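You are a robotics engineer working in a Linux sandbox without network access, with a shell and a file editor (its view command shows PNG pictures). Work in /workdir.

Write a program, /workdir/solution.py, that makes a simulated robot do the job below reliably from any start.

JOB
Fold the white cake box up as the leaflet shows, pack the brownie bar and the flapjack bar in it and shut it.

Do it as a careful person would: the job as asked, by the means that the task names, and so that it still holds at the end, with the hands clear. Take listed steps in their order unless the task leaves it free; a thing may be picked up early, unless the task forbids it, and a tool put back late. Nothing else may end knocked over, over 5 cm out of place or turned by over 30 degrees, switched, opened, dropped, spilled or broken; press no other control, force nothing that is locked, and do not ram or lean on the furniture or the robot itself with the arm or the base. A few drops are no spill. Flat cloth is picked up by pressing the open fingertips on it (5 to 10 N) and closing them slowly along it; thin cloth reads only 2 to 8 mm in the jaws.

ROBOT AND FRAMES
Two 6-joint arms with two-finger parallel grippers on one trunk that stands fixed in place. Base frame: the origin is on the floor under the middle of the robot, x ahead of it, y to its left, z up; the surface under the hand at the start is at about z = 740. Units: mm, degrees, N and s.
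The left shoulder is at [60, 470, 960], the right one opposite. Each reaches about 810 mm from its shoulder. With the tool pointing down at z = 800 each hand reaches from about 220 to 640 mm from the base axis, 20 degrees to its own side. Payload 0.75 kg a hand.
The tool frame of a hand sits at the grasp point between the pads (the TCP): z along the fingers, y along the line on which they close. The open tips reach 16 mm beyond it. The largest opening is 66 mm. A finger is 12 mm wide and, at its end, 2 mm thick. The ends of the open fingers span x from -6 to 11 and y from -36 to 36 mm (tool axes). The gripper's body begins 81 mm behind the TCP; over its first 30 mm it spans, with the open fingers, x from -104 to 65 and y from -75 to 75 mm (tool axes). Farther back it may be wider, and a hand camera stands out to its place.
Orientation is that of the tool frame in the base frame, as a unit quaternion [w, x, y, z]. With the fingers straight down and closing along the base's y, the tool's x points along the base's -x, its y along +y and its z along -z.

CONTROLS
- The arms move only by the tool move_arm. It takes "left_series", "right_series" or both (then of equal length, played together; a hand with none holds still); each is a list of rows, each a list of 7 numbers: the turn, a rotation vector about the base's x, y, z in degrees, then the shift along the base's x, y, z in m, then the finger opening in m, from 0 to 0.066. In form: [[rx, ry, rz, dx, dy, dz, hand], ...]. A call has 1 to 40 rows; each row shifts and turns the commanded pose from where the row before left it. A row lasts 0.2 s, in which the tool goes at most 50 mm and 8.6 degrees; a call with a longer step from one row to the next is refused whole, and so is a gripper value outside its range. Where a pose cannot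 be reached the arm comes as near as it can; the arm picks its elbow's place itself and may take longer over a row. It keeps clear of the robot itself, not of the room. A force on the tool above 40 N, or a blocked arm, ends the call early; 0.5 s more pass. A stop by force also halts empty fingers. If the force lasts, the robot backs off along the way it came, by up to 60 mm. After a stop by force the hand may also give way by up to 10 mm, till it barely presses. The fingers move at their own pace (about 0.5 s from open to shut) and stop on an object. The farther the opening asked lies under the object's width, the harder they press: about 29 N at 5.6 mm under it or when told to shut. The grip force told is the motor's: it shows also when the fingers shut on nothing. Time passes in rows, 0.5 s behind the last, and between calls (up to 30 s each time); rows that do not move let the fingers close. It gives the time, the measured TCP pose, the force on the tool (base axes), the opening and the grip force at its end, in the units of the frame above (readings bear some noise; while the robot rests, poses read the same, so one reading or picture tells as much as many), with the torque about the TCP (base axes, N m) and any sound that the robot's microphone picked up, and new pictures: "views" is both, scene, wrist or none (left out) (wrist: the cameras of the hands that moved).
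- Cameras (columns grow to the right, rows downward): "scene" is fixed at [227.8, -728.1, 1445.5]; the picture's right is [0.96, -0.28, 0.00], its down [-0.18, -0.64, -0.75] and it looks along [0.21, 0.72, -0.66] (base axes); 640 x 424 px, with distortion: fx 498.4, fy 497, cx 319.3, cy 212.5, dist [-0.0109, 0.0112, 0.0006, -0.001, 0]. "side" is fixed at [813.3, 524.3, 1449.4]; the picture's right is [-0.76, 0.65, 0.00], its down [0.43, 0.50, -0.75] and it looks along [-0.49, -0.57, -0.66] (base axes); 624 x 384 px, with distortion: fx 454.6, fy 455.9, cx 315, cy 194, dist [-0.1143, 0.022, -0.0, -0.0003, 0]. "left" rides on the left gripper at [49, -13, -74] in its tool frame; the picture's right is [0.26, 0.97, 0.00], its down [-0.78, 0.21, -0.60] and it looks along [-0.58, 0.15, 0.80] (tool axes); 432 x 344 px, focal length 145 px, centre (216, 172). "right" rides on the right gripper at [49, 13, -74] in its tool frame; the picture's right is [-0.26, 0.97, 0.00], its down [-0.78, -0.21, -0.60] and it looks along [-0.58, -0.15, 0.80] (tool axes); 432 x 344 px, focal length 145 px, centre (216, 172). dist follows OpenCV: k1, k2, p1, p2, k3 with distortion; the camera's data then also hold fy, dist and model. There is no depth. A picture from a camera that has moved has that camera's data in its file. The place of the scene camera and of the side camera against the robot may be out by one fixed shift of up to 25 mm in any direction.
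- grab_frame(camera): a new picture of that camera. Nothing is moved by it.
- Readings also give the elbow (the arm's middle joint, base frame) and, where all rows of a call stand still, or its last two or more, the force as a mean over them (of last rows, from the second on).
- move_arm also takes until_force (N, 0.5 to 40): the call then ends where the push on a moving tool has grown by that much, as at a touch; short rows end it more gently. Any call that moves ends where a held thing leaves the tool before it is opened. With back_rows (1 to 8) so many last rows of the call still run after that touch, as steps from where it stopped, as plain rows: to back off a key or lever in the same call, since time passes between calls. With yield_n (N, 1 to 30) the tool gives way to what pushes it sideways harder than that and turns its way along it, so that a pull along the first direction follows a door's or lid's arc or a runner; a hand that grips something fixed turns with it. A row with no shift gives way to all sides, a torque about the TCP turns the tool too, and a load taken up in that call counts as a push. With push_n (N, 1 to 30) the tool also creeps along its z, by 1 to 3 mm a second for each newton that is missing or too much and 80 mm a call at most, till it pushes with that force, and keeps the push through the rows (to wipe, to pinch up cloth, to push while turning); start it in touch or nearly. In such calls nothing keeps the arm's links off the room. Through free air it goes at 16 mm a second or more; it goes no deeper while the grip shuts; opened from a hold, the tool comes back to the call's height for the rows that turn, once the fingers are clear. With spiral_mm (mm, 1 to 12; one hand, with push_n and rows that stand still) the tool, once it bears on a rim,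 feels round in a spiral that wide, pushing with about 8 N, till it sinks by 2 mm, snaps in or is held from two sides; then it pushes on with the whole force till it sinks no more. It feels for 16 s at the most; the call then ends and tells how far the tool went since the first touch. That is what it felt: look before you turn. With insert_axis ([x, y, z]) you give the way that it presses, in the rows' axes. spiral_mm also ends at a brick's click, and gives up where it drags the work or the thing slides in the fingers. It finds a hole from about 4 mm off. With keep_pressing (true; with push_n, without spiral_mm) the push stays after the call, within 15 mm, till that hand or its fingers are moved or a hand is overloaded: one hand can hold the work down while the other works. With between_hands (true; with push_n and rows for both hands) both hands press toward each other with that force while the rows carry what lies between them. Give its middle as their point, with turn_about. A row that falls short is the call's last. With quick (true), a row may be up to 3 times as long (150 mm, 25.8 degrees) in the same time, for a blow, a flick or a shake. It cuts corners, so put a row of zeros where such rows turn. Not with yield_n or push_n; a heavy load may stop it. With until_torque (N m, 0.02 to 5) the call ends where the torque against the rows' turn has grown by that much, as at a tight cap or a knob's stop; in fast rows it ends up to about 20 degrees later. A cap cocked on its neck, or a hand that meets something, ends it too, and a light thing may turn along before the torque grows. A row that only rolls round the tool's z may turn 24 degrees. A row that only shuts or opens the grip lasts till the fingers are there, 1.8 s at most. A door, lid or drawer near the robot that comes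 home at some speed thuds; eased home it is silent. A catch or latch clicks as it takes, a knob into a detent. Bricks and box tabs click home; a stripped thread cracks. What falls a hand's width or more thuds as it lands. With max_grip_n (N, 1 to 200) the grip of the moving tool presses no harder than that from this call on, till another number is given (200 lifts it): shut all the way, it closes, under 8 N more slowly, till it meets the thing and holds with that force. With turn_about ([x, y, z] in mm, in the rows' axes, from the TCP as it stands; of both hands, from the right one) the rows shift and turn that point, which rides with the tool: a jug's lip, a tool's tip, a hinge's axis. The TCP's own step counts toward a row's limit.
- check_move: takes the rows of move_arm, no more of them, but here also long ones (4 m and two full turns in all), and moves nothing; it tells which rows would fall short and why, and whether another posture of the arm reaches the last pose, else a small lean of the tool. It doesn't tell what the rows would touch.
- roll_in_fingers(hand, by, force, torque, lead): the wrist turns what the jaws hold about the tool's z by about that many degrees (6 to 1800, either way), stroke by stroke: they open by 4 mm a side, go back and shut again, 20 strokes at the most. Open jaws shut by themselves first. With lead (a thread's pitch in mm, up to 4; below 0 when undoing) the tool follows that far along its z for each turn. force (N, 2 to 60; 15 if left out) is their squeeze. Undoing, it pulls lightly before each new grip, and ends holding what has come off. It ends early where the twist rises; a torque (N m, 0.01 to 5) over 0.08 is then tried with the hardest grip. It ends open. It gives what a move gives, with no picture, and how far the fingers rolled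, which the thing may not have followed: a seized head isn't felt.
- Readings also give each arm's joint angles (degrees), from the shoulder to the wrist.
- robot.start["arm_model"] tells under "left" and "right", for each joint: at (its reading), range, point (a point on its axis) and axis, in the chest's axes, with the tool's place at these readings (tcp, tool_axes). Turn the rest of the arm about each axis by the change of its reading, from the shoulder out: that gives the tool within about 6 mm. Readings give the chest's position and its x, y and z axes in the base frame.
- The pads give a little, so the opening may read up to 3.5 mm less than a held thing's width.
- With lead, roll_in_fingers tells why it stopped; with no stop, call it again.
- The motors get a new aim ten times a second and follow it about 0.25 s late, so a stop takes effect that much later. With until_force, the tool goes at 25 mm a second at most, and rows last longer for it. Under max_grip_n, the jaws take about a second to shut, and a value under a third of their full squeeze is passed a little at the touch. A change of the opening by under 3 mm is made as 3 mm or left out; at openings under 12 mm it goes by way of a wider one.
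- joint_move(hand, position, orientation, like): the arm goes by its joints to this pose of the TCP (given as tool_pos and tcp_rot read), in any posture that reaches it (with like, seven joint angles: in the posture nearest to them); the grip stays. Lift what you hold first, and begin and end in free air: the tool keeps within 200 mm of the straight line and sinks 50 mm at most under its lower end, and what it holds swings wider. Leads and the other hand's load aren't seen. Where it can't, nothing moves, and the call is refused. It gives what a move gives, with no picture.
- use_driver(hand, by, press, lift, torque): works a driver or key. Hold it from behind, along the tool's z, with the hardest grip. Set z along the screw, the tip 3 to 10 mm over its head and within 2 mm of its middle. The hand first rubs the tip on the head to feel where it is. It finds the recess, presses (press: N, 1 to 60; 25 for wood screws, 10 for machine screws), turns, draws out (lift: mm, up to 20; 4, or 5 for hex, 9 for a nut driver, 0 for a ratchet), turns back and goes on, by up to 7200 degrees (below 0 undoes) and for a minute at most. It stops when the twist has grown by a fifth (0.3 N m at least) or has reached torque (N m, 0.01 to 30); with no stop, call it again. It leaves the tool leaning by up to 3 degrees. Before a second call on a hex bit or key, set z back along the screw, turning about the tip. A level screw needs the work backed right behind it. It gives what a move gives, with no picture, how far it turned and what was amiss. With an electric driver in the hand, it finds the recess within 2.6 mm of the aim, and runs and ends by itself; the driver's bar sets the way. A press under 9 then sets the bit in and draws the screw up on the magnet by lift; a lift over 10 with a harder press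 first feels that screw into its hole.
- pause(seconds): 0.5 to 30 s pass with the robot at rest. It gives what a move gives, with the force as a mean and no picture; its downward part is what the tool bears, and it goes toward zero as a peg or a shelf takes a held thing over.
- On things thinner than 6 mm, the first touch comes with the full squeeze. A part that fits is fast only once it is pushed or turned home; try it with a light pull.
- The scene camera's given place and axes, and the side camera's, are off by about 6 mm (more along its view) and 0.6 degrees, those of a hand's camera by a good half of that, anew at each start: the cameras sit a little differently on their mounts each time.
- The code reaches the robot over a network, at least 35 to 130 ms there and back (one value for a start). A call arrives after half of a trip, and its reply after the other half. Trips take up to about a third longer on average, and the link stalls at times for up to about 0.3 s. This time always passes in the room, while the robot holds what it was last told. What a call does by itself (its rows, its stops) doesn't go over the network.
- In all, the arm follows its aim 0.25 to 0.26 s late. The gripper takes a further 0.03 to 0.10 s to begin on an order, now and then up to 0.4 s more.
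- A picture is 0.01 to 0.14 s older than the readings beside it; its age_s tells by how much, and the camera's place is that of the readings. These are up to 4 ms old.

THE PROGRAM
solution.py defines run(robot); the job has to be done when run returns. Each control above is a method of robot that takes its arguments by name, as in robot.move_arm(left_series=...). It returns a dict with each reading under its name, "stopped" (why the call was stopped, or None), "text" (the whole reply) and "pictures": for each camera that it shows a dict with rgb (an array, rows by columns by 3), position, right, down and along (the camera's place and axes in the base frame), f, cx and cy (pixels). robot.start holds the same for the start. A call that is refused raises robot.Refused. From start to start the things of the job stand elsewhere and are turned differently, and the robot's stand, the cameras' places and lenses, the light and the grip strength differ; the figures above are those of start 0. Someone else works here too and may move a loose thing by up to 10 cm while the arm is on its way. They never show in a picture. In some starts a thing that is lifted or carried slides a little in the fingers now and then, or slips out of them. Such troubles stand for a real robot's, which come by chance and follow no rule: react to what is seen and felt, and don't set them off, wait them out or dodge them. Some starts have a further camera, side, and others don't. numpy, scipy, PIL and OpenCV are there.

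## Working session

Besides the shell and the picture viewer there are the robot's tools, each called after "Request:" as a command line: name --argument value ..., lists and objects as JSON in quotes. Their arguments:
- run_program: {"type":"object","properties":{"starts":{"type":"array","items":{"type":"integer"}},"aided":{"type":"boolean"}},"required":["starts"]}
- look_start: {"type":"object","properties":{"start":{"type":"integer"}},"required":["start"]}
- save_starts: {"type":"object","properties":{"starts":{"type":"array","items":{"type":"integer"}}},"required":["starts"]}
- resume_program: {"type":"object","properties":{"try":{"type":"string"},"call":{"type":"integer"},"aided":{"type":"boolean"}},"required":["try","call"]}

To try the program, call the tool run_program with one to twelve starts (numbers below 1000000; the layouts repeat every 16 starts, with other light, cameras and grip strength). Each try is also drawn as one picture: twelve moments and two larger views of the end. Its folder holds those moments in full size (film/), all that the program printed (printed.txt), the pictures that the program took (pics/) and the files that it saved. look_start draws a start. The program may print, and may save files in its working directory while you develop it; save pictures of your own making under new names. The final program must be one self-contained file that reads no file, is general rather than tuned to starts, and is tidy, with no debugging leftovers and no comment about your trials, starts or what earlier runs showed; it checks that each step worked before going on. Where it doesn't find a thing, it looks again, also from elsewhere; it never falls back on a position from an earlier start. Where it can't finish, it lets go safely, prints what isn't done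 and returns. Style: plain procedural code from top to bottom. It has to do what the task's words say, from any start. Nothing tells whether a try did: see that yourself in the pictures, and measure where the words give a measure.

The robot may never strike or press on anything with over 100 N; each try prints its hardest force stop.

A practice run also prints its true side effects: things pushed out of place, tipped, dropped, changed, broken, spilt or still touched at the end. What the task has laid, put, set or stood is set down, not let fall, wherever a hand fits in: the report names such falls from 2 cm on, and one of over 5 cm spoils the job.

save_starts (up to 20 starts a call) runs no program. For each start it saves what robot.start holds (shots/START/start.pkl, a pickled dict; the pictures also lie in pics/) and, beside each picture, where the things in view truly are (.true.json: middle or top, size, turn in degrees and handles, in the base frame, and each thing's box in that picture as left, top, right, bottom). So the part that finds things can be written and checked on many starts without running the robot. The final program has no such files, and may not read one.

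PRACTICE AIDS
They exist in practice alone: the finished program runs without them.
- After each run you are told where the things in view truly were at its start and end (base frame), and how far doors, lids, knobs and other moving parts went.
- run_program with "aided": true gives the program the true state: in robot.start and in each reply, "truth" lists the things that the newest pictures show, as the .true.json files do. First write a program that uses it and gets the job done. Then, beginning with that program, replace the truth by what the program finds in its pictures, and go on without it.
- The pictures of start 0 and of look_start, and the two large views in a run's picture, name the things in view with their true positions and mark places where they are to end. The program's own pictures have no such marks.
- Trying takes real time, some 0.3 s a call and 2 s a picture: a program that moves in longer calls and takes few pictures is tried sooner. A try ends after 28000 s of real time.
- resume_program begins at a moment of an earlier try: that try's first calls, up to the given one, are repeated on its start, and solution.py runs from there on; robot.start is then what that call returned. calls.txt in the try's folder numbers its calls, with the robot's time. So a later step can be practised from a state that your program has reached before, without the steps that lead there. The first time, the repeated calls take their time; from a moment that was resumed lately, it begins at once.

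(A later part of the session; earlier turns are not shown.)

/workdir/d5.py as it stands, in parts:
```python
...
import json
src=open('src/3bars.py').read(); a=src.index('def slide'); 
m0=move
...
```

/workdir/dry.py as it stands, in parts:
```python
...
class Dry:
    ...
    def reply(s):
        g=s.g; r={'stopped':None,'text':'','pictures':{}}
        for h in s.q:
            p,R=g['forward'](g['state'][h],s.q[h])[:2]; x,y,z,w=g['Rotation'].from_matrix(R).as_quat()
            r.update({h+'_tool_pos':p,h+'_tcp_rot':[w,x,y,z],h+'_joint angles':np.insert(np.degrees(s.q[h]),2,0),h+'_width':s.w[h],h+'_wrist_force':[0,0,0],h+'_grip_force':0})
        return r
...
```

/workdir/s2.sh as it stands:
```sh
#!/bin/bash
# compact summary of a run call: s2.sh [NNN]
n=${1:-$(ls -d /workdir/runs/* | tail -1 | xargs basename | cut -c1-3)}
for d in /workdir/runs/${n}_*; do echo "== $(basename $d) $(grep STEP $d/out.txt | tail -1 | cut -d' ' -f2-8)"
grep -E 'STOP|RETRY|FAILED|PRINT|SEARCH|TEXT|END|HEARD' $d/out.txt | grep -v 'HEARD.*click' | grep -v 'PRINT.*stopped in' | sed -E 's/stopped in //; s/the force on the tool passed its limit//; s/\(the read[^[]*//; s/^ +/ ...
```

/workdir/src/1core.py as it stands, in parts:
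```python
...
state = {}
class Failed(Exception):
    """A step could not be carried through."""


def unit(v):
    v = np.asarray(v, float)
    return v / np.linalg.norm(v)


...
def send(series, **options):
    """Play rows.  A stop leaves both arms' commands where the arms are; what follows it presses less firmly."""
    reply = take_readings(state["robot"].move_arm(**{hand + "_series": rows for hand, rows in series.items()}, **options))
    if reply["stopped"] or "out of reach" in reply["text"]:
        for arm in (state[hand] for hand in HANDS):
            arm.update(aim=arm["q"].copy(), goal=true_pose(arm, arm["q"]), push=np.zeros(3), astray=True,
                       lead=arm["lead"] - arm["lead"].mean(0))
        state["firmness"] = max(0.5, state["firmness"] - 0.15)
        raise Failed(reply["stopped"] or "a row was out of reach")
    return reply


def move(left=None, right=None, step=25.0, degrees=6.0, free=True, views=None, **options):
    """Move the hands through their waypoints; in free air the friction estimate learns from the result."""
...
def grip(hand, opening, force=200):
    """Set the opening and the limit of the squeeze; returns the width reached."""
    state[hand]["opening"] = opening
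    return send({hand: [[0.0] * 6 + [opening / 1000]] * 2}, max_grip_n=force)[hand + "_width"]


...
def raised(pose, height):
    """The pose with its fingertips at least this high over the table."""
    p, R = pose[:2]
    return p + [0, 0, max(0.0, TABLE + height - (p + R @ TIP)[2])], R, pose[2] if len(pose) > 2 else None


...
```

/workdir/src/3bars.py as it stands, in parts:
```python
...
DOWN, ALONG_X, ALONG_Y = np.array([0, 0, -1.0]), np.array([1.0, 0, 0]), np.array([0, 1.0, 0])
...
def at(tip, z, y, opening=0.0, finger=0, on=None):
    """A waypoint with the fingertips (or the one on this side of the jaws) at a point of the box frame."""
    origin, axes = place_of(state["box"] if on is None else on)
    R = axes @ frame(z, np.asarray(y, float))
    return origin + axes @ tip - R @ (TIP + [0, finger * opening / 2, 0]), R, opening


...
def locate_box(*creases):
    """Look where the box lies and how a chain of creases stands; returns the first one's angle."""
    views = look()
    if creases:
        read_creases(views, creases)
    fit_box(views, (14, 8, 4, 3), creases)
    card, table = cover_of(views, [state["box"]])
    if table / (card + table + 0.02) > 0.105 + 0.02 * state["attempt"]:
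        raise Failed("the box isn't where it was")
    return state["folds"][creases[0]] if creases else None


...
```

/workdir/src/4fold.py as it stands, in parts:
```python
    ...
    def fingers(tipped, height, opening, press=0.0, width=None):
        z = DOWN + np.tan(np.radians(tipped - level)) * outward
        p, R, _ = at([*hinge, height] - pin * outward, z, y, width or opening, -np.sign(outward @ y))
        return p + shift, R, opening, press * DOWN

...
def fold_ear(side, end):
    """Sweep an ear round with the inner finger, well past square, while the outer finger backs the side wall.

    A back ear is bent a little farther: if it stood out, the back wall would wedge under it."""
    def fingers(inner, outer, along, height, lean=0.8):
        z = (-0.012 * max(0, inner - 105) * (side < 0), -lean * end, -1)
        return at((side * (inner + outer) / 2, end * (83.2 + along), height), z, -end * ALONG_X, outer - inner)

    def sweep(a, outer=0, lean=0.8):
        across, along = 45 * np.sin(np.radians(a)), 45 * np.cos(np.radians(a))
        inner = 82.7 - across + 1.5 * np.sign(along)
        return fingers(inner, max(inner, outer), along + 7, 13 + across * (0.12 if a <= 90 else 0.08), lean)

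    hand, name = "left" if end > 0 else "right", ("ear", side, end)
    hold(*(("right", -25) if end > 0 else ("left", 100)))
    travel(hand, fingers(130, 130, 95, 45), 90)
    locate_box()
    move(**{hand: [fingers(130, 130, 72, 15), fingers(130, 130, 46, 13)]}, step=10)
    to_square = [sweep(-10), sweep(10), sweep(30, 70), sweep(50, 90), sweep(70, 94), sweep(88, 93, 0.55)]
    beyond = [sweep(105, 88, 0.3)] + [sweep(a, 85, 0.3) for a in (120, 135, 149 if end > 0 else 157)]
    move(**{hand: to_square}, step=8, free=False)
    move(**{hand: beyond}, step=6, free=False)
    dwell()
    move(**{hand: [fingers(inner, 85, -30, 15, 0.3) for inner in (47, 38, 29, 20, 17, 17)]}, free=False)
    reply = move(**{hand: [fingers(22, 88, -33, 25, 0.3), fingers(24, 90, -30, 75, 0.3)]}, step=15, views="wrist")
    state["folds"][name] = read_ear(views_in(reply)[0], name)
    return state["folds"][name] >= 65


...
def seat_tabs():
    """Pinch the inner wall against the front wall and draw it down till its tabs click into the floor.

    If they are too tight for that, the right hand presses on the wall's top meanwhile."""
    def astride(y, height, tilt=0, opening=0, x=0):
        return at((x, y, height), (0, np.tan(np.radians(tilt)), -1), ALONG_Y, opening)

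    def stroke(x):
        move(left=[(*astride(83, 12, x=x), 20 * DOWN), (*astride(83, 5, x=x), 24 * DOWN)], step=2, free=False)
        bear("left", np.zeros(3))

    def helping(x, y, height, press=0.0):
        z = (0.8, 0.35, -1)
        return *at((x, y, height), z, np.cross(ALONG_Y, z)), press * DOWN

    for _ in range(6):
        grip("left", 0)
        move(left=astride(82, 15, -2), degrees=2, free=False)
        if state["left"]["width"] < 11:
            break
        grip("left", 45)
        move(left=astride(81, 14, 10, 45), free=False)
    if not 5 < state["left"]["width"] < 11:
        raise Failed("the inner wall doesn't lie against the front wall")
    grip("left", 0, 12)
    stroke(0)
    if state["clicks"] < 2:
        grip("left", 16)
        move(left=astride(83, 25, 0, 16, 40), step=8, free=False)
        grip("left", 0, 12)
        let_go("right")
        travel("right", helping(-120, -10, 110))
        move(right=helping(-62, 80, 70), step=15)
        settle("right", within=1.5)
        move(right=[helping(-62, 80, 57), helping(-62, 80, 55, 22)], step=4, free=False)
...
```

```bash
cd /workdir; grep -H 'STOP' runs/0[6-8]*/out.txt | grep -v 'force on the tool' | cut -c1-230; sed -n '/STEP 9/,/STEP 10/p' runs/088_start103/out.txt | cut -c1-240
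```

```text
runs/072_start22/out.txt:  STOP 418 roll_front:1154 stopped in row 4 (left hand): the held thing left the tool; the commanded pose is now the measu [-1. -0. -1.] [-4. -4.  2.]
runs/072_start22/out.txt:  STOP 449 roll_front:1154 stopped in row 4 (left hand): the held thing left the tool; the commanded pose is now the measu [-6.  8. -0.] [-1. -1.  1.]
runs/072_start22/out.txt:  STOP 479 roll_front:1154 stopped in row 4 (left hand): the held thing left the tool; the commanded pose is now the measu [-9. 11. -0.] [-2. -1.  2.]
runs/077_start43/out.txt:  STOP 472 roll_front:1170>seat_tabs:1184>grip:263 stopped in row 2 (left hand): the held thing left the tool; the commanded pose is now the measu [-1.  1. -1.] [1. 0. 3.]
runs/086_start47/out.txt:  STOP 519 pack:1357>carry_bar:873>grip:263 stopped in row 2 (left hand): the held thing left the tool; the commanded pose is now the measu [-1.  1.  1.] [-1. -1. -0.]
runs/088_start103/out.txt:  STOP 199 fold_ear:1124 stopped in row 11 (right hand): the held thing left the tool; the commanded pose is now the mea [ 2. -0.  4.] [ 0. -1. -1.]
runs/088_start103/out.txt:  STOP 223 fold_ear:1124 stopped in row 10 (right hand): the held thing left the tool; the commanded pose is now the mea [2. 0. 3.] [2. 3. 0.]
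STEP 9 fold_ear 1 -1 ok call 192 t=425 cpu=1 peak 24 l fold_ear:1118>travel:320 | LS=90 LBE=94
  #196 located [ 393.  -103.1   -0. ] dbox [-2.   2.1  0. ] bare 0.010 | 
  STOP 199 fold_ear:1124 stopped in row 11 (right hand): the held thing left the tool; the commanded pose is now the mea [ 2. -0.  4.] [ 0. -1. -1.]
  PRINT Cut short: stopped in row 11 (right hand): the held thing left the tool; the commanded pose is now the measured one
  #201 grip back_off:1457 0.00 16.50
  SEARCH [ 393.  -103.1   -0. ] -> [389.  -91.1  -1.2]
  RETRY fold_ear -1 -1 1
  #212 located [386.5 -87.8  -0.7] dbox [-1.5  2.8  0.7] bare 0.033 | RS=86 RBE=88
  #220 located [388.4 -90.3  -1.1] dbox [-2.4  2.3  0.1] bare 0.037 | 
  STOP 223 fold_ear:1124 stopped in row 10 (right hand): the held thing left the tool; the commanded pose is now the mea [2. 0. 3.] [2. 3. 0.]
  PRINT Cut short: stopped in row 10 (right hand): the held thing left the tool; the commanded pose is now the measured one
  #225 grip back_off:1457 0.00 17.90
  SEARCH [388.4 -90.3  -1.1] -> [388.4 -82.3  -1.1]
  RETRY fold_ear -1 -1 2
  #236 located [386.3 -78.3  -1. ] dbox [-2.3  2.3 -0. ] bare 0.034 | RBE=92
  #245 located [388.2 -80.6  -1.3] dbox [-2.2  2.6  0.3] bare 0.034 | 
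  #251 ear RBE 95/96
STEP 10 fold_ear -1 -1 ok call 252 t=535 cpu=4 peak 23 l fold_ear:1123 | RS=89 RBE=96
```

```bash
cd /workdir; python3 - <<'EOF'
p='src/1core.py'; s=open(p).read()
s=s.replace('''    """A step could not be carried through."""

''','''    """A step could not be carried through."""


class Slipped(Failed):
    """A move ended because something left the fingers."""

''',1)
s=s.replace('''        raise Failed(reply["stopped"] or "a row was out of reach")
''','''        why = reply["stopped"] or "a row was out of reach"
        raise (Slipped if "left the tool" in why else Failed)(why)
''')
open(p,'w').write(s)
p='src/4fold.py'; s=open(p).read()
s=s.replace('''    move(**{hand: beyond}, step=6, free=False)
''','''    try:
        move(**{hand: beyond}, step=6, free=False)
    except Slipped:     # the jaws had only nipped the card in passing
        move(**{hand: beyond[-1]}, step=6, free=False)
''')
s=s.replace('''    If they are too tight for that, the right hand presses on the wall's top meanwhile."""''','''    If they are too tight for that, the right hand presses on the wall's top meanwhile.  At last that top is levelled."""''')
s=s.replace('''        return *at((x, y, height), z, np.cross(ALONG_Y, z)), press * DOWN

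''','''        return *at((x, y, height), z, np.cross(ALONG_Y, z)), press * DOWN

    def rim(height, press=0.0):
        return *at((0, 82, height), DOWN, ALONG_X), press * DOWN

''')
s=s.replace('''    grip("left", 45)
    move(left=raised(state["left"]["goal"], 100), step=15)
''','''    grip("left", 45)
    move(left=raised(state["left"]["goal"], 80), step=15)
    if state["clicks"] >= 2:
        move(left=[rim(80), rim(66)], step=15)
        move(left=[rim(57), rim(55, 20)], step=4, free=False)
        move(left=[rim(57), rim(68)], step=4, free=False)
''')
open(p,'w').write(s)
p='src/3bars.py'; s=open(p).read()
s=s.replace('''    if table / (card + table + 0.02) > 0.105 + 0.02 * state["attempt"]:''','''    if table / (card + table + 0.02) > (0.15 if "back" in state["folds"] else 0.105) + 0.02 * state["attempt"]:''')
open(p,'w').write(s)
EOF
awk 'length > 125 {print FILENAME": "FNR": "length}' src/*.py; ./b2.sh 'def run(robot): go(robot)'
```

```text
(no output)
```

Request:
run_program --starts '[104,105,106,107,108,109,110,111]' --aided true

```text
start 104: the program ran to its end; ended at 1170 s after 589 calls; force stops 0; side effects: none; picture: runs/095_start104/film.png
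truly, at the start (base frame, mm): white cake box middle [388.0, -192.0, 741.0], turned -165.0 degrees; brownie bar middle [341.0, 130.0, 749.0], turned 17.0 degrees; white cake box inside top [388.0, -194.0, 743.0], turned -165.0 degrees; flapjack bar middle [462.0, 174.0, 749.0], turned 159.0 degrees; white cake box back wall middle [416.0, -302.0, 741.0], turned to -0.0 degrees (shut 90.0, open 0.0); white cake box right side middle [283.0, -219.0, 741.0], turned to -0.0 degrees (shut 90.0, open 0.0); white cake box left side middle [493.0, -165.0, 741.0], turned to -0.0 degrees (shut 90.0, open 0.0); white cake box right back ear middle [312.0, -328.0, 741.0], turned to 0.0 degrees (shut 90.0, open 0.0); white cake box front wall middle [359.0, -82.0, 741.0], turned to -0.0 degrees (shut 90.0, open 0.0); white cake box left back ear middle [521.0, -274.0, 741.0], turned to 0.0 degrees (shut 90.0, open 0.0); white cake box wall top middle [352.0, -53.0, 741.0], turned to -0.0 degrees (shut 90.0, open 0.0); white cake box right front ear middle [255.0, -110.0, 741.0], turned to -0.0 degrees (shut 90.0, open 0.0); white cake box inner wall middle [344.0, -25.0, 741.0], turned to -0.0 degrees (shut 90.0, open 0.0); white cake box left front ear middle [464.0, -56.0, 741.0], turned to -0.0 degrees (shut 90.0, open 0.0); white cake box lid middle [444.0, -406.0, 741.0], turned to 0.0 degrees (shut 90.0, open 0.0); white cake box right lid wing middle [350.0, -434.0, 741.0], turned to 0.0 degrees (shut 90.0, open 0.0)
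truly, at the end (base frame, mm): white cake box middle [393.0, 100.0, 741.0], turned 177.0 degrees; brownie bar middle [393.0, 121.0, 752.0], turned 87.0 degrees; white cake box inside top [393.0, 98.0, 743.0], turned 177.0 degrees; flapjack bar middle [392.0, 59.0, 752.0], turned 88.0 degrees; white cake box wall top middle [397.0, 184.0, 795.0], turned to 88.6 degrees (shut 90.0, open 0.0); white cake box right front ear middle [345.0, 186.0, 768.0], turned to 89.6 degrees (shut 90.0, open 0.0); white cake box front wall middle [397.0, 187.0, 768.0], turned to 89.5 degrees (shut 90.0, open 0.0); white cake box lid flap middle [397.0, 175.0, 775.0], turned to 88.0 degrees (shut 90.0, open 0.0); white cake box inner wall middle [397.0, 180.0, 769.0], turned to 90.6 degrees (shut 90.0, open 0.0); white cake box left front ear middle [449.0, 181.0, 767.0], turned to 89.6 degrees (shut 90.0, open 0.0); white cake box lid middle [393.0, 93.0, 796.0], turned to 91.6 degrees (shut 90.0, open 0.0); white cake box right lid wing middle [317.0, 100.0, 775.0], turned to 93.5 degrees (shut 90.0, open 0.0); white cake box right side middle [312.0, 104.0, 768.0], turned to 90.0 degrees (shut 90.0, open 0.0); white cake box left lid wing middle [467.0, 93.0, 775.0], turned to 99.4 degrees (shut 90.0, open 0.0); white cake box left side middle [474.0, 96.0, 768.0], turned to 91.3 degrees (shut 90.0, open 0.0); white cake box right back ear middle [337.0, 20.0, 768.0], turned to 90.0 degrees (shut 90.0, open 0.0)
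truly, parts that move: white cake box back wall turns from 90 (shut) to 0 (open) degrees: -0 at the start, -1.3 to 90.5 on the way, 87.6 at the end; white cake box right side turns from 90 (shut) to 0 (open) degrees: -0 at the start, -0 to 157.5 on the way, 90 at the end; white cake box left side turns from 90 (shut) to 0 (open) degrees: -0 at the start, -0 to 158.8 on the way, 91.3 at the end; white cake box right back ear turns from 90 (shut) to 0 (open) degrees: 0 at the start, -67.3 to 157.3 on the way, 90 at the end; white cake box front wall turns from 90 (shut) to 0 (open) degrees: -0 at the start, -0.1 to 90.6 on the way, 89.5 at the end; white cake box left back ear turns from 90 (shut) to 0 (open) degrees: 0 at the start, -71.3 to 161.7 on the way, 90 at the end; white cake box wall top turns from 90 (shut) to 0 (open) degrees: -0 at the start, -0 to 98.2 on the way, 88.6 at the end; white cake box right front ear turns from 90 (shut) to 0 (open) degrees: -0 at the start, -67.3 to 151.5 on the way, 89.6 at the end

start 105: the program ran to its end; ended at 1120 s after 579 calls; force stops 0; side effects: none; picture: runs/095_start105/film.png
truly, at the start (base frame, mm): white cake box middle [292.0, -20.0, 741.0], turned -151.0 degrees; brownie bar middle [293.0, 217.0, 749.0], turned 57.0 degrees; white cake box inside top [293.0, -22.0, 743.0], turned -151.0 degrees; flapjack bar middle [421.0, 198.0, 749.0], turned 5.0 degrees; white cake box left front ear middle [330.0, 131.0, 741.0], turned to -0.0 degrees (shut 90.0, open 0.0); white cake box back wall middle [347.0, -119.0, 741.0], turned to -0.0 degrees (shut 90.0, open 0.0); white cake box right side middle [198.0, -73.0, 741.0], turned to -0.0 degrees (shut 90.0, open 0.0); white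 cake box right back ear middle [253.0, -171.0, 741.0], turned to 0.0 degrees (shut 90.0, open 0.0); white cake box left side middle [386.0, 33.0, 741.0], turned to -0.0 degrees (shut 90.0, open 0.0); white cake box front wall middle [236.0, 79.0, 741.0], turned to -0.0 degrees (shut 90.0, open 0.0); white cake box left back ear middle [441.0, -65.0, 741.0], turned to 0.0 degrees (shut 90.0, open 0.0); white cake box inner wall middle [207.0, 130.0, 741.0], turned to -0.0 degrees (shut 90.0, open 0.0); white cake box wall top middle [221.0, 105.0, 741.0], turned to -0.0 degrees (shut 90.0, open 0.0); white cake box lid middle [401.0, -213.0, 741.0], turned to 0.0 degrees (shut 90.0, open 0.0); white cake box right lid wing middle [317.0, -264.0, 741.0], turned to 0.0 degrees (shut 90.0, open 0.0); white cake box left lid wing middle [487.0, -168.0, 741.0], turned to 0.0 degrees (shut 90.0, open 0.0)
truly, at the end (base frame, mm): white cake box middle [405.0, 97.0, 741.0], turned 180.0 degrees; brownie bar middle [404.0, 113.0, 752.0], turned 91.0 degrees; white cake box inside top [405.0, 95.0, 743.0], turned 180.0 degrees; flapjack bar middle [405.0, 54.0, 752.0], turned -91.0 degrees; white cake box wall top middle [405.0, 180.0, 794.0], turned to 93.8 degrees (shut 90.0, open 0.0); white cake box front wall middle [405.0, 183.0, 768.0], turned to 89.5 degrees (shut 90.0, open 0.0); white cake box inner wall middle [405.0, 176.0, 768.0], turned to 86.0 degrees (shut 90.0, open 0.0); white cake box lid flap middle [405.0, 172.0, 772.0], turned to 86.7 degrees (shut 90.0, open 0.0); white cake box left front ear middle [457.0, 180.0, 767.0], turned to 89.6 degrees (shut 90.0, open 0.0); white cake box lid middle [405.0, 89.0, 794.0], turned to 92.5 degrees (shut 90.0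, open 0.0); white cake box right lid wing middle [329.0, 93.0, 774.0], turned to 93.0 degrees (shut 90.0, open 0.0); white cake box right side middle [323.0, 97.0, 768.0], turned to 90.1 degrees (shut 90.0, open 0.0); white cake box left lid wing middle [478.0, 93.0, 774.0], turned to 100.5 degrees (shut 90.0, open 0.0); white cake box left side middle [486.0, 96.0, 768.0], turned to 91.0 degrees (shut 90.0, open 0.0); leaflet middle [675.0, -229.0, 873.0], turned -99.0 degrees; white cake box right back ear middle [353.0, 13.0, 768.0], turned to 90.0 degrees (shut 90.0, open 0.0)
truly, parts that move: white cake box left front ear turns from 90 (shut) to 0 (open) degrees: -0 at the start, -71.8 to 152.9 on the way, 89.6 at the end; white cake box back wall turns from 90 (shut) to 0 (open) degrees: -0 at the start, -0.9 to 90.5 on the way, 87.7 at the end; white cake box right side turns from 90 (shut) to 0 (open) degrees: -0 at the start, -0 to 154.8 on the way, 90.1 at the end; white cake box right back ear turns from 90 (shut) to 0 (open) degrees: 0 at the start, -58.5 to 158.6 on the way, 90 at the end; white cake box left side turns from 90 (shut) to 0 (open) degrees: -0 at the start, -0 to 158.9 on the way, 91 at the end; white cake box front wall turns from 90 (shut) to 0 (open) degrees: -0 at the start, -0.1 to 90.6 on the way, 89.5 at the end; white cake box left back ear turns from 90 (shut) to 0 (open) degrees: 0 at the start, -71.8 to 158.7 on the way, 89.7 at the end; white cake box inner wall turns from 90 (shut) to 0 (open) degrees: -0 at the start, -0 to 110.9 on the way, 86 at the end

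start 106: the program ran to its end; ended at 1070 s after 564 calls; force stops 0; side effects: none; picture: runs/095_start106/film.png
truly, at the start (base frame, mm): white cake box middle [425.0, -81.0, 741.0], turned 176.0 degrees; brownie bar middle [322.0, 174.0, 749.0], turned -9.0 degrees; white cake box inside top [425.0, -83.0, 743.0], turned 176.0 degrees; flapjack bar middle [457.0, 212.0, 749.0], turned -56.0 degrees; white cake box inner wall middle [439.0, 91.0, 741.0], turned to -0.0 degrees (shut 90.0, open 0.0); white cake box wall top middle [436.0, 61.0, 741.0], turned to -0.0 degrees (shut 90.0, open 0.0); white cake box right front ear middle [326.0, 39.0, 741.0], turned to -0.0 degrees (shut 90.0, open 0.0); white cake box front wall middle [434.0, 32.0, 741.0], turned to -0.0 degrees (shut 90.0, open 0.0); white cake box right side middle [317.0, -73.0, 741.0], turned to -0.0 degrees (shut 90.0, open 0.0); white cake box left front ear middle [542.0, 23.0, 741.0], turned to -0.0 degrees (shut 90.0, open 0.0); white cake box right back ear middle [309.0, -185.0, 741.0], turned to 0.0 degrees (shut 90.0, open 0.0); white cake box back wall middle [417.0, -194.0, 741.0], turned to -0.0 degrees (shut 90.0, open 0.0); white cake box left side middle [533.0, -90.0, 741.0], turned to -0.0 degrees (shut 90.0, open 0.0); white cake box right lid wing middle [311.0, -298.0, 741.0], turned to 0.0 degrees (shut 90.0, open 0.0); white cake box lid middle [408.0, -302.0, 741.0], turned to 0.0 degrees (shut 90.0, open 0.0); white cake box left back ear middle [524.0, -202.0, 741.0], turned to 0.0 degrees (shut 90.0, open 0.0)
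truly, at the end (base frame, mm): white cake box middle [390.0, 96.0, 741.0], turned 179.0 degrees; brownie bar middle [388.0, 118.0, 752.0], turned 89.0 degrees; white cake box wall top middle [392.0, 180.0, 795.0], turned to 86.5 degrees (shut 90.0, open 0.0); white cake box right front ear middle [340.0, 181.0, 768.0], turned to 89.6 degrees (shut 90.0, open 0.0); white cake box front wall middle [392.0, 183.0, 768.0], turned to 89.5 degrees (shut 90.0, open 0.0); white cake box inner wall middle [392.0, 176.0, 769.0], turned to 92.7 degrees (shut 90.0, open 0.0); white cake box lid flap middle [391.0, 171.0, 772.0], turned to 87.3 degrees (shut 90.0, open 0.0); white cake box left front ear middle [444.0, 178.0, 768.0], turned to 89.6 degrees (shut 90.0, open 0.0); white cake box lid middle [390.0, 89.0, 794.0], turned to 92.4 degrees (shut 90.0, open 0.0); white cake box right lid wing middle [315.0, 94.0, 774.0], turned to 94.8 degrees (shut 90.0, open 0.0); white cake box right side middle [308.0, 98.0, 768.0], turned to 90.0 degrees (shut 90.0, open 0.0); white cake box left lid wing middle [463.0, 91.0, 774.0], turned to 99.7 degrees (shut 90.0, open 0.0); white cake box left side middle [472.0, 94.0, 768.0], turned to 89.4 degrees (shut 90.0, open 0.0); white cake box back wall middle [388.0, 9.0, 768.0], turned to 87.8 degrees (shut 90.0, open 0.0); white cake box left back ear middle [440.0, 12.0, 768.0], turned to 91.1 degrees (shut 90.0, open 0.0)
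truly, parts that move: white cake box inner wall turns from 90 (shut) to 0 (open) degrees: -0 at the start, -0 to 118.7 on the way, 92.7 at the end; white cake box wall top turns from 90 (shut) to 0 (open) degrees: -0 at the start, -0 to 89.5 on the way, 86.5 at the end; white cake box right front ear turns from 90 (shut) to 0 (open) degrees: -0 at the start, -55.7 to 148.6 on the way, 89.6 at the end; white cake box front wall turns from 90 (shut) to 0 (open) degrees: -0 at the start, -0.1 to 90.5 on the way, 89.5 at the end; white cake box right side turns from 90 (shut) to 0 (open) degrees: -0 at the start, -0 to 153.9 on the way, 90 at the end; white cake box left front ear turns from 90 (shut) to 0 (open) degrees: -0 at the start, -62.9 to 150.7 on the way, 89.6 at the end; white cake box right back ear turns from 90 (shut) to 0 (open) degrees: 0 at the start, -55.7 to 158.2 on the way, 91.5 at the end; white cake box back wall turns from 90 (shut) to 0 (open) degrees: -0 at the start, -0.5 to 90.6 on the way, 87.8 at the end

start 107: the program ran to its end; ended at 1202 s after 613 calls; force stops 1, the hardest at 40 N; side effects: none; picture: runs/095_start107/film.png
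truly, at the start (base frame, mm): white cake box middle [358.0, -59.0, 741.0], turned 158.0 degrees; brownie bar middle [312.0, 265.0, 749.0], turned 131.0 degrees; white cake box inside top [358.0, -61.0, 743.0], turned 158.0 degrees; flapjack bar middle [596.0, 224.0, 749.0], turned 161.0 degrees; white cake box right side middle [258.0, -18.0, 741.0], turned to -0.0 degrees (shut 90.0, open 0.0); white cake box back wall middle [315.0, -164.0, 741.0], turned to -0.0 degrees (shut 90.0, open 0.0); white cake box left side middle [459.0, -101.0, 741.0], turned to -0.0 degrees (shut 90.0, open 0.0); white cake box front wall middle [402.0, 45.0, 741.0], turned to -0.0 degrees (shut 90.0, open 0.0); white cake box right back ear middle [216.0, -122.0, 741.0], turned to 0.0 degrees (shut 90.0, open 0.0); white cake box wall top middle [413.0, 73.0, 741.0], turned to -0.0 degrees (shut 90.0, open 0.0); white cake box inner wall middle [424.0, 100.0, 741.0], turned to -0.0 degrees (shut 90.0, open 0.0); white cake box right front ear middle [301.0, 86.0, 741.0], turned to -0.0 degrees (shut 90.0, open 0.0); white cake box left back ear middle [416.0, -205.0, 741.0], turned to 0.0 degrees (shut 90.0, open 0.0); white cake box left front ear middle [501.0, 3.0, 741.0], turned to -0.0 degrees (shut 90.0, open 0.0); white cake box lid middle [274.0, -264.0, 741.0], turned to -0.0 degrees (shut 90.0, open 0.0); white cake box right lid wing middle [183.0, -230.0, 741.0], turned to 0.0 degrees (shut 90.0, open 0.0)
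truly, at the end (base frame, mm): white cake box middle [392.0, 97.0, 741.0], turned 179.0 degrees; brownie bar middle [392.0, 117.0, 752.0], turned 90.0 degrees; white cake box inside top [392.0, 95.0, 743.0], turned 179.0 degrees; flapjack bar middle [392.0, 57.0, 752.0], turned 89.0 degrees; white cake box wall top middle [393.0, 180.0, 795.0], turned to 90.1 degrees (shut 90.0, open 0.0); white cake box right front ear middle [340.0, 181.0, 768.0], turned to 89.6 degrees (shut 90.0, open 0.0); white cake box front wall middle [393.0, 184.0, 768.0], turned to 89.5 degrees (shut 90.0, open 0.0); white cake box inner wall middle [393.0, 177.0, 768.0], turned to 89.9 degrees (shut 90.0, open 0.0); white cake box lid flap middle [393.0, 173.0, 773.0], turned to 87.6 degrees (shut 90.0, open 0.0); white cake box left front ear middle [444.0, 179.0, 767.0], turned to 89.6 degrees (shut 90.0, open 0.0); white cake box lid middle [392.0, 90.0, 795.0], turned to 91.5 degrees (shut 90.0, open 0.0); white cake box right lid wing middle [316.0, 95.0, 774.0], turned to 94.6 degrees (shut 90.0, open 0.0); white cake box right side middle [310.0, 98.0, 768.0], turned to 89.2 degrees (shut 90.0, open 0.0); white cake box left lid wing middle [465.0, 93.0, 774.0], turned to 99.5 degrees (shut 90.0, open 0.0); white cake box left side middle [472.0, 96.0, 768.0], turned to 91.4 degrees (shut 90.0, open 0.0); white cake box right back ear middle [338.0, 14.0, 768.0], turned to 89.5 degrees (shut 90.0, open 0.0)
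truly, parts that move: white cake box right side turns from 90 (shut) to 0 (open) degrees: -0 at the start, -0 to 157.7 on the way, 89.2 at the end; white cake box back wall turns from 90 (shut) to 0 (open) degrees: -0 at the start, -1.5 to 90.5 on the way, 88.5 at the end; white cake box left side turns from 90 (shut) to 0 (open) degrees: -0 at the start, -0 to 159.7 on the way, 91.4 at the end; white cake box front wall turns from 90 (shut) to 0 (open) degrees: -0 at the start, -0.1 to 90.6 on the way, 89.5 at the end; white cake box right back ear turns from 90 (shut) to 0 (open) degrees: 0 at the start, -68.1 to 158.4 on the way, 89.5 at the end; white cake box wall top turns from 90 (shut) to 0 (open) degrees: -0 at the start, -0 to 94.2 on the way, 90.1 at the end; white cake box inner wall turns from 90 (shut) to 0 (open) degrees: -0 at the start, -0 to 119.3 on the way, 89.9 at the end; white cake box right front ear turns from 90 (shut) to 0 (open) degrees: -0 at the start, -68.2 to 148.7 on the way, 89.6 at the end

start 108: the program ran to its end; ended at 1162 s after 586 calls; force stops 0; side effects: none; picture: runs/095_start108/film.png
truly, at the start (base frame, mm): white cake box middle [343.0, -166.0, 741.0], turned 160.0 degrees; brownie bar middle [322.0, 100.0, 749.0], turned -9.0 degrees; white cake box inside top [342.0, -167.0, 743.0], turned 160.0 degrees; flapjack bar middle [525.0, 177.0, 749.0], turned 114.0 degrees; white cake box left back ear middle [406.0, -308.0, 741.0], turned to 0.0 degrees (shut 90.0, open 0.0); white cake box left side middle [445.0, -203.0, 741.0], turned to -0.0 degrees (shut 90.0, open 0.0); white cake box left lid wing middle [358.0, -410.0, 741.0], turned to 0.0 degrees (shut 90.0, open 0.0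); white cake box back wall middle [304.0, -272.0, 741.0], turned to -0.0 degrees (shut 90.0, open 0.0); white cake box inner wall middle [402.0, -3.0, 741.0], turned to -0.0 degrees (shut 90.0, open 0.0); white cake box right front ear middle [280.0, -23.0, 741.0], turned to -0.0 degrees (shut 90.0, open 0.0); white cake box wall top middle [392.0, -31.0, 741.0], turned to -0.0 degrees (shut 90.0, open 0.0); white cake box front wall middle [382.0, -59.0, 741.0], turned to -0.0 degrees (shut 90.0, open 0.0); white cake box lid middle [267.0, -374.0, 741.0], turned to 0.0 degrees (shut 90.0, open 0.0); white cake box left front ear middle [483.0, -97.0, 741.0], turned to -0.0 degrees (shut 90.0, open 0.0); leaflet middle [736.0, -238.0, 873.0], turned -105.0 degrees; white cake box right back ear middle [203.0, -234.0, 741.0], turned to 0.0 degrees (shut 90.0, open 0.0)
truly, at the end (base frame, mm): white cake box middle [396.0, 100.0, 741.0], turned 179.0 degrees; brownie bar middle [396.0, 125.0, 752.0], turned 89.0 degrees; white cake box inside top [395.0, 98.0, 743.0], turned 179.0 degrees; flapjack bar middle [397.0, 63.0, 752.0], turned 89.0 degrees; white cake box wall top middle [398.0, 183.0, 794.0], turned to 93.8 degrees (shut 90.0, open 0.0); white cake box right front ear middle [345.0, 184.0, 768.0], turned to 89.6 degrees (shut 90.0, open 0.0); white cake box front wall middle [398.0, 186.0, 768.0], turned to 89.5 degrees (shut 90.0, open 0.0); white cake box inner wall middle [398.0, 180.0, 768.0], turned to 86.6 degrees (shut 90.0, open 0.0); white cake box lid flap middle [397.0, 175.0, 770.0], turned to 85.2 degrees (shut 90.0, open 0.0); white cake box left front ear middle [449.0, 182.0, 767.0], turned to 89.6 degrees (shut 90.0, open 0.0); white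 cake box lid middle [395.0, 93.0, 793.0], turned to 93.3 degrees (shut 90.0, open 0.0); white cake box right side middle [314.0, 102.0, 768.0], turned to 89.9 degrees (shut 90.0, open 0.0); white cake box right lid wing middle [320.0, 98.0, 772.0], turned to 93.6 degrees (shut 90.0, open 0.0); white cake box left lid wing middle [469.0, 94.0, 773.0], turned to 99.2 degrees (shut 90.0, open 0.0); white cake box left side middle [476.0, 98.0, 768.0], turned to 91.4 degrees (shut 90.0, open 0.0); white cake box back wall middle [393.0, 12.0, 768.0], turned to 87.7 degrees (shut 90.0, open 0.0)
truly, parts that move: white cake box left back ear turns from 90 (shut) to 0 (open) degrees: 0 at the start, -69.5 to 158.5 on the way, 89.9 at the end; white cake box left side turns from 90 (shut) to 0 (open) degrees: -0 at the start, -0 to 158.3 on the way, 91.4 at the end; white cake box left lid wing turns from 90 (shut) to 0 (open) degrees: 0 at the start, 0 to 166.6 on the way, 99.2 at the end; white cake box back wall turns from 90 (shut) to 0 (open) degrees: -0 at the start, -1.5 to 90.5 on the way, 87.7 at the end; white cake box inner wall turns from 90 (shut) to 0 (open) degrees: -0 at the start, -0 to 110 on the way, 86.6 at the end; white cake box right front ear turns from 90 (shut) to 0 (open) degrees: -0 at the start, -68 to 149.7 on the way, 89.6 at the end; white cake box wall top turns from 90 (shut) to 0 (open) degrees: -0 at the start, -0 to 97.9 on the way, 93.8 at the end; white cake box front wall turns from 90 (shut) to 0 (open) degrees: -0 at the start, -0.1 to 90.6 on the way, 89.5 at the end

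start 109: the program ran to its end; ended at 1210 s after 653 calls; force stops 1, the hardest at 40 N; side effects: none; picture: runs/095_start109/film.png
truly, at the start (base frame, mm): white cake box middle [364.0, -102.0, 742.0], turned 156.0 degrees; brownie bar middle [355.0, 180.0, 749.0], turned 138.0 degrees; white cake box inside top [363.0, -104.0, 743.0], turned 156.0 degrees; flapjack bar middle [493.0, 163.0, 749.0], turned 89.0 degrees; white cake box back wall middle [318.0, -206.0, 742.0], turned to -0.0 degrees (shut 90.0, open 0.0); white cake box left back ear middle [418.0, -248.0, 742.0], turned to 0.0 degrees (shut 90.0, open 0.0); white cake box left side middle [463.0, -145.0, 742.0], turned to -0.0 degrees (shut 90.0, open 0.0); white cake box lid middle [275.0, -305.0, 741.0], turned to 0.0 degrees (shut 90.0, open 0.0); white cake box right back ear middle [220.0, -162.0, 742.0], turned to 0.0 degrees (shut 90.0, open 0.0); white cake box left lid wing middle [363.0, -347.0, 741.0], turned to 0.0 degrees (shut 90.0, open 0.0); white cake box right side middle [264.0, -59.0, 742.0], turned to 0.0 degrees (shut 90.0, open 0.0); white cake box front wall middle [409.0, 2.0, 742.0], turned to -0.0 degrees (shut 90.0, open 0.0); white cake box inner wall middle [433.0, 56.0, 742.0], turned to 0.0 degrees (shut 90.0, open 0.0); white cake box left front ear middle [508.0, -42.0, 742.0], turned to 0.0 degrees (shut 90.0, open 0.0); leaflet middle [659.0, -145.0, 873.0], turned -77.0 degrees; white cake box right front ear middle [309.0, 44.0, 742.0], turned to -0.0 degrees (shut 90.0, open 0.0)
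truly, at the end (base frame, mm): white cake box middle [394.0, 107.0, 741.0], turned 178.0 degrees; brownie bar middle [394.0, 129.0, 752.0], turned 87.0 degrees; white cake box inside top [394.0, 105.0, 743.0], turned 178.0 degrees; flapjack bar middle [396.0, 66.0, 752.0], turned 87.0 degrees; white cake box wall top middle [397.0, 190.0, 795.0], turned to 88.3 degrees (shut 90.0, open 0.0); white cake box right front ear middle [345.0, 192.0, 768.0], turned to 89.6 degrees (shut 90.0, open 0.0); white cake box front wall middle [397.0, 193.0, 768.0], turned to 89.5 degrees (shut 90.0, open 0.0); white cake box inner wall middle [397.0, 186.0, 769.0], turned to 91.0 degrees (shut 90.0, open 0.0); white cake box lid flap middle [397.0, 182.0, 772.0], turned to 87.4 degrees (shut 90.0, open 0.0); white cake box left front ear middle [449.0, 188.0, 767.0], turned to 89.6 degrees (shut 90.0, open 0.0); white cake box lid middle [394.0, 100.0, 794.0], turned to 92.4 degrees (shut 90.0, open 0.0); white cake box right lid wing middle [319.0, 106.0, 774.0], turned to 95.3 degrees (shut 90.0, open 0.0); white cake box right side middle [313.0, 110.0, 768.0], turned to 90.2 degrees (shut 90.0, open 0.0); white cake box left lid wing middle [469.0, 100.0, 774.0], turned to 93.6 degrees (shut 90.0, open 0.0); white cake box left side middle [475.0, 103.0, 768.0], turned to 91.3 degrees (shut 90.0, open 0.0); white cake box right back ear middle [339.0, 25.0, 768.0], turned to 89.5 degrees (shut 90.0, open 0.0)
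truly, parts that move: white cake box back wall turns from 90 (shut) to 0 (open) degrees: -0 at the start, -0.4 to 90.5 on the way, 87.6 at the end; white cake box left back ear turns from 90 (shut) to 0 (open) degrees: 0 at the start, -69.9 to 161.8 on the way, 90.3 at the end; white cake box left side turns from 90 (shut) to 0 (open) degrees: -0 at the start, -0 to 158.4 on the way, 91.3 at the end; white cake box lid turns from 90 (shut) to 0 (open) degrees: 0 at the start, -0.2 to 92.4 on the way, 92.4 at the end; white cake box right back ear turns from 90 (shut) to 0 (open) degrees: 0 at the start, -64.5 to 158.1 on the way, 89.5 at the end; white cake box left lid wing turns from 90 (shut) to 0 (open) degrees: 0 at the start, 0 to 158.7 on the way, 93.6 at the end; white cake box right side turns from 90 (shut) to 0 (open) degrees: 0 at the start, 0 to 156.6 on the way, 90.2 at the end; white cake box front wall turns from 90 (shut) to 0 (open) degrees: -0 at the start, -0.1 to 90.5 on the way, 89.5 at the end

start 110: the program ran to its end; ended at 1261 s after 645 calls; force stops 0; side effects: none; picture: runs/095_start110/film.png
truly, at the start (base frame, mm): white cake box middle [395.0, -107.0, 741.0], turned 160.0 degrees; brownie bar middle [366.0, 159.0, 749.0], turned 84.0 degrees; white cake box inside top [395.0, -108.0, 743.0], turned 160.0 degrees; flapjack bar middle [521.0, 205.0, 749.0], turned -58.0 degrees; white cake box right side middle [294.0, -69.0, 741.0], turned to -0.0 degrees (shut 90.0, open 0.0); white cake box inner wall middle [455.0, 55.0, 741.0], turned to -0.0 degrees (shut 90.0, open 0.0); white cake box right back ear middle [255.0, -175.0, 741.0], turned to 0.0 degrees (shut 90.0, open 0.0); white cake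 box wall top middle [445.0, 28.0, 741.0], turned to -0.0 degrees (shut 90.0, open 0.0); white cake box right front ear middle [333.0, 36.0, 741.0], turned to -0.0 degrees (shut 90.0, open 0.0); white cake box back wall middle [356.0, -213.0, 741.0], turned to -0.0 degrees (shut 90.0, open 0.0); white cake box front wall middle [435.0, 0.0, 741.0], turned to -0.0 degrees (shut 90.0, open 0.0); white cake box right lid wing middle [226.0, -283.0, 741.0], turned to 0.0 degrees (shut 90.0, open 0.0); white cake box left side middle [497.0, -144.0, 741.0], turned to -0.0 degrees (shut 90.0, open 0.0); white cake box lid middle [319.0, -314.0, 741.0], turned to 0.0 degrees (shut 90.0, open 0.0); white cake box left back ear middle [458.0, -250.0, 741.0], turned to 0.0 degrees (shut 90.0, open 0.0); white cake box left front ear middle [536.0, -39.0, 741.0], turned to -0.0 degrees (shut 90.0, open 0.0)
truly, at the end (base frame, mm): white cake box middle [390.0, 102.0, 741.0], turned 178.0 degrees; brownie bar middle [392.0, 121.0, 752.0], turned 88.0 degrees; white cake box inside top [390.0, 100.0, 743.0], turned 178.0 degrees; flapjack bar middle [392.0, 62.0, 752.0], turned -92.0 degrees; white cake box wall top middle [393.0, 185.0, 794.0], turned to 90.6 degrees (shut 90.0, open 0.0); white cake box right front ear middle [341.0, 187.0, 768.0], turned to 89.6 degrees (shut 90.0, open 0.0); white cake box front wall middle [393.0, 188.0, 768.0], turned to 89.5 degrees (shut 90.0, open 0.0); white cake box inner wall middle [393.0, 181.0, 768.0], turned to 88.7 degrees (shut 90.0, open 0.0); white cake box lid flap middle [393.0, 177.0, 771.0], turned to 87.2 degrees (shut 90.0, open 0.0); white cake box left front ear middle [445.0, 183.0, 768.0], turned to 89.6 degrees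 (shut 90.0, open 0.0); white cake box lid middle [390.0, 95.0, 794.0], turned to 92.6 degrees (shut 90.0, open 0.0); white cake box right side middle [309.0, 105.0, 768.0], turned to 89.7 degrees (shut 90.0, open 0.0); white cake box right lid wing middle [314.0, 101.0, 773.0], turned to 92.8 degrees (shut 90.0, open 0.0); white cake box left lid wing middle [464.0, 95.0, 774.0], turned to 99.2 degrees (shut 90.0, open 0.0); white cake box left side middle [472.0, 99.0, 768.0], turned to 89.7 degrees (shut 90.0, open 0.0); white cake box right back ear middle [335.0, 21.0, 768.0], turned to 90.3 degrees (shut 90.0, open 0.0)
truly, parts that move: white cake box right side turns from 90 (shut) to 0 (open) degrees: -0 at the start, -0 to 153.1 on the way, 89.7 at the end; white cake box inner wall turns from 90 (shut) to 0 (open) degrees: -0 at the start, -0 to 116.3 on the way, 88.7 at the end; white cake box right back ear turns from 90 (shut) to 0 (open) degrees: 0 at the start, -52.8 to 158.1 on the way, 90.3 at the end; white cake box wall top turns from 90 (shut) to 0 (open) degrees: -0 at the start, -0.1 to 94.2 on the way, 90.6 at the end; white cake box right front ear turns from 90 (shut) to 0 (open) degrees: -0 at the start, -52.8 to 151.4 on the way, 89.6 at the end; white cake box back wall turns from 90 (shut) to 0 (open) degrees: -0 at the start, -0.5 to 90.5 on the way, 87.8 at the end; white cake box front wall turns from 90 (shut) to 0 (open) degrees: -0 at the start, -0.1 to 90.5 on the way, 89.5 at the end; white cake box right lid wing turns from 90 (shut) to 0 (open) degrees: 0 at the start, 0 to 156 on the way, 92.8 at the end

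start 111: the program ran to its end; ended at 506 s after 267 calls; force stops 2, the hardest at 40 N; side effects: none; picture: runs/095_start111/film.png
truly, at the start (base frame, mm): white cake box middle [448.0, -91.0, 741.0], turned -178.0 degrees; brownie bar middle [321.0, 173.0, 749.0], turned -9.0 degrees; white cake box inside top [448.0, -93.0, 743.0], turned -178.0 degrees; flapjack bar middle [585.0, 151.0, 749.0], turned -30.0 degrees; white cake box inner wall middle [442.0, 81.0, 741.0], turned to -0.0 degrees (shut 90.0, open 0.0); white cake box wall top middle [443.0, 52.0, 741.0], turned to -0.0 degrees (shut 90.0, open 0.0); white cake box front wall middle [444.0, 22.0, 741.0], turned to -0.0 degrees (shut 90.0, open 0.0); white cake box right front ear middle [336.0, 17.0, 741.0], turned to -0.0 degrees (shut 90.0, open 0.0); white cake box right side middle [340.0, -95.0, 741.0], turned to -0.0 degrees (shut 90.0, open 0.0); white cake box right back ear middle [344.0, -208.0, 741.0], turned to 0.0 degrees (shut 90.0, open 0.0); white cake box left front ear middle [552.0, 25.0, 741.0], turned to -0.0 degrees (shut 90.0, open 0.0); white cake box back wall middle [452.0, -205.0, 741.0], turned to -0.0 degrees (shut 90.0, open 0.0); white cake box right lid wing middle [359.0, -319.0, 741.0], turned to 0.0 degrees (shut 90.0, open 0.0); white cake box lid middle [456.0, -313.0, 741.0], turned to 0.0 degrees (shut 90.0, open 0.0); white cake box left side middle [556.0, -88.0, 741.0], turned to -0.0 degrees (shut 90.0, open 0.0); white cake box left back ear middle [560.0, -200.0, 741.0], turned to 0.0 degrees (shut 90.0, open 0.0)
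truly, at the end (base frame, mm): white cake box middle [360.0, -106.0, 742.0], turned 175.0 degrees; brownie bar middle [447.0, 311.0, 749.0], turned 90.0 degrees; white cake box inside top [360.0, -108.0, 743.0], turned 175.0 degrees; flapjack bar middle [564.0, 310.0, 749.0], turned 90.0 degrees; white cake box lid middle [342.0, -327.0, 741.0], turned to 0.0 degrees (shut 90.0, open 0.0); white cake box lid flap middle [333.0, -430.0, 742.0], turned to 0.0 degrees (shut 90.0, open 0.0); white cake box right lid wing middle [244.0, -322.0, 742.0], turned to 0.0 degrees (shut 90.0, open 0.0); white cake box left lid wing middle [439.0, -338.0, 742.0], turned to 0.0 degrees (shut 90.0, open 0.0); white cake box back wall middle [351.0, -219.0, 741.0], turned to -0.0 degrees (shut 90.0, open 0.0); white cake box left back ear middle [454.0, -227.0, 755.0], turned to 0.0 degrees (shut 90.0, open 0.0); white cake box right back ear middle [244.0, -210.0, 749.0], turned to 0.0 degrees (shut 90.0, open 0.0); white cake box left side middle [464.0, -115.0, 755.0], turned to 31.6 degrees (shut 90.0, open 0.0); white cake box right side middle [253.0, -98.0, 749.0], turned to 16.4 degrees (shut 90.0, open 0.0); white cake box inner wall middle [374.0, 66.0, 742.0], turned to 0.1 degrees (shut 90.0, open 0.0); white cake box wall top middle [372.0, 36.0, 742.0], turned to -0.0 degrees (shut 90.0, open 0.0); leaflet middle [707.0, -306.0, 873.0], turned -107.0 degrees
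truly, parts that move: white cake box inner wall turns from 90 (shut) to 0 (open) degrees: -0 at the start, -0 to 0.1 on the way, 0.1 at the end; white cake box wall top turns from 90 (shut) to 0 (open) degrees: -0 at the start, -0.1 to -0 on the way, -0 at the end; white cake box front wall turns from 90 (shut) to 0 (open) degrees: -0 at the start, -0 to 0.1 on the way, 0.1 at the end; white cake box right front ear turns from 90 (shut) to 0 (open) degrees: -0 at the start, -0 to -0 on the way, 0 at the end; white cake box right side turns from 90 (shut) to 0 (open) degrees: -0 at the start, -0 to 42.2 on the way, 16.4 at the end; white cake box right back ear turns from 90 (shut) to 0 (open) degrees: 0 at the start, 0 to 0 on the way, 0 at the end; white cake box left front ear turns from 90 (shut) to 0 (open) degrees: -0 at the start, -0 to -0 on the way, 0 at the end; white cake box back wall turns from 90 (shut) to 0 (open) degrees: -0 at the start, -0 to -0 on the way, -0 at the end
```

```bash
cd /workdir; ./s2.sh
```

```text
== 095_start104 29 shut ok call 589 t=1168 cpu=3
RETRY bring_blank 1
RETRY lift_flap LS 1
RETRY lift_flap LW 1
END RS=90 LS=91 RFE=90 LFE=90 RBE=90 LBE=90 FW=90 WT=89 IW=91 BW=41 LID=92 RW=94 LW=99 LF=88 [-1. 21. 12.] [  1. -41.  12.]
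== 095_start105 29 shut ok call 579 t=1118 cpu=3
RETRY bring_blank 1
END RS=90 LS=91 RFE=90 LFE=90 RBE=90 LBE=90 FW=90 WT=94 IW=86 BW=41 LID=92 RW=93 LW=100 LF=87 [-1. 16. 12.] [  0. -43.  12.]
== 095_start106 29 shut ok call 564 t=1069 cpu=2
END RS=90 LS=89 RFE=90 LFE=90 RBE=92 LBE=91 FW=90 WT=86 IW=93 BW=88 LID=92 RW=95 LW=100 LF=87 [-2. 22. 12.] [ -3. -42.  12.]
== 095_start107 29 shut ok call 613 t=1201 cpu=3
RETRY bring_blank 1
STOP 324 roll_front:1198>seat_tabs:1241>stroke:1212>bear:260 row 2 (left hand):  at 40 N [-1.  0.  2.] [-1. -4.  2.]
SEARCH [389.1 -18.   -2.3] -> [405.1 -22.   -3.5]
RETRY roll_front 1
END RS=89 LS=91 RFE=90 LFE=90 RBE=90 LBE=90 FW=90 WT=90 IW=90 BW=42 LID=92 RW=95 LW=100 LF=88 [-0. 20. 12.] [  1. -40.  12.]
== 095_start108 29 shut ok call 586 t=1160 cpu=2
RETRY bring_blank 1
RETRY lift_flap RW 1
END RS=90 LS=91 RFE=90 LFE=90 RBE=90 LBE=90 FW=90 WT=94 IW=87 BW=88 LID=93 RW=94 LW=99 LF=85 [-0. 25. 12.] [  2. -37.  12.]
== 095_start109 29 shut ok call 653 t=1209 cpu=3
RETRY bring_blank 1
RETRY lift_flap LS 1
RETRY lift_flap RW 1
RETRY lift_flap LW 1
STOP 422 lift_flap:1050 row 3 (right hand):  at 40 N [-2.  1. -0.] [-1. -1.  0.]
SEARCH [392.2 102.   -0.1] -> [392.2  98.   -0.1]
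RETRY lift_flap LW 2
END RS=90 LS=91 RFE=90 LFE=90 RBE=90 LBE=92 FW=90 WT=88 IW=91 BW=41 LID=92 RW=95 LW=94 LF=87 [-1. 22. 12.] [  3. -41.  12.]
== 095_start110 29 shut ok call 645 t=1259 cpu=2
RETRY bring_blank 1
RETRY lift_flap RS 1
RETRY lift_flap LS 1
RETRY lift_flap RW 1
RETRY lift_flap LW 1
RETRY lift_flap LW 2
RETRY pack flapjack -40 1
END RS=90 LS=90 RFE=90 LFE=90 RBE=90 LBE=92 FW=90 WT=91 IW=89 BW=41 LID=93 RW=93 LW=99 LF=87 [ 1. 19. 12.] [  3. -40.  12.]
== 095_start111 6 lift_flap LS FAILED call 261 t=493
RETRY lift_flap LS 1
STOP 133 lift_flap:1050 row 3 (right hand):  at 40 N [-2.  0. -0.] [-2. -0.  1.]
SEARCH [395.9 -97.3  -0.3] -> [ 395.9 -101.3   -0.3]
RETRY lift_flap LS 2
RETRY lift_flap LS 3
RETRY lift_flap LS 4
RETRY lift_flap LS 5
RETRY lift_flap LS 6
STOP 213 lift_flap:1050 row 4 (right hand):  at 40 N [-2.  1.  0.] [-1.  2.  6.]
SEARCH [ 372.2 -101.1   -3. ] -> [ 372.2 -101.1   -3. ]
RETRY lift_flap LS 7
RETRY lift_flap LS 8
STEP 6 lift_flap LS FAILED call 261 t=493 cpu=5 peak 34 r lift_flap:1050 | 
END RS=16 LS=32 RFE=0 LFE=0 RBE=0 LBE=0 FW=0 WT=-0 IW=0 BW=-0 LID=0 RW=0 LW=0 LF=0 [ 50. 423.   9.] [167. 432.   9.]
```

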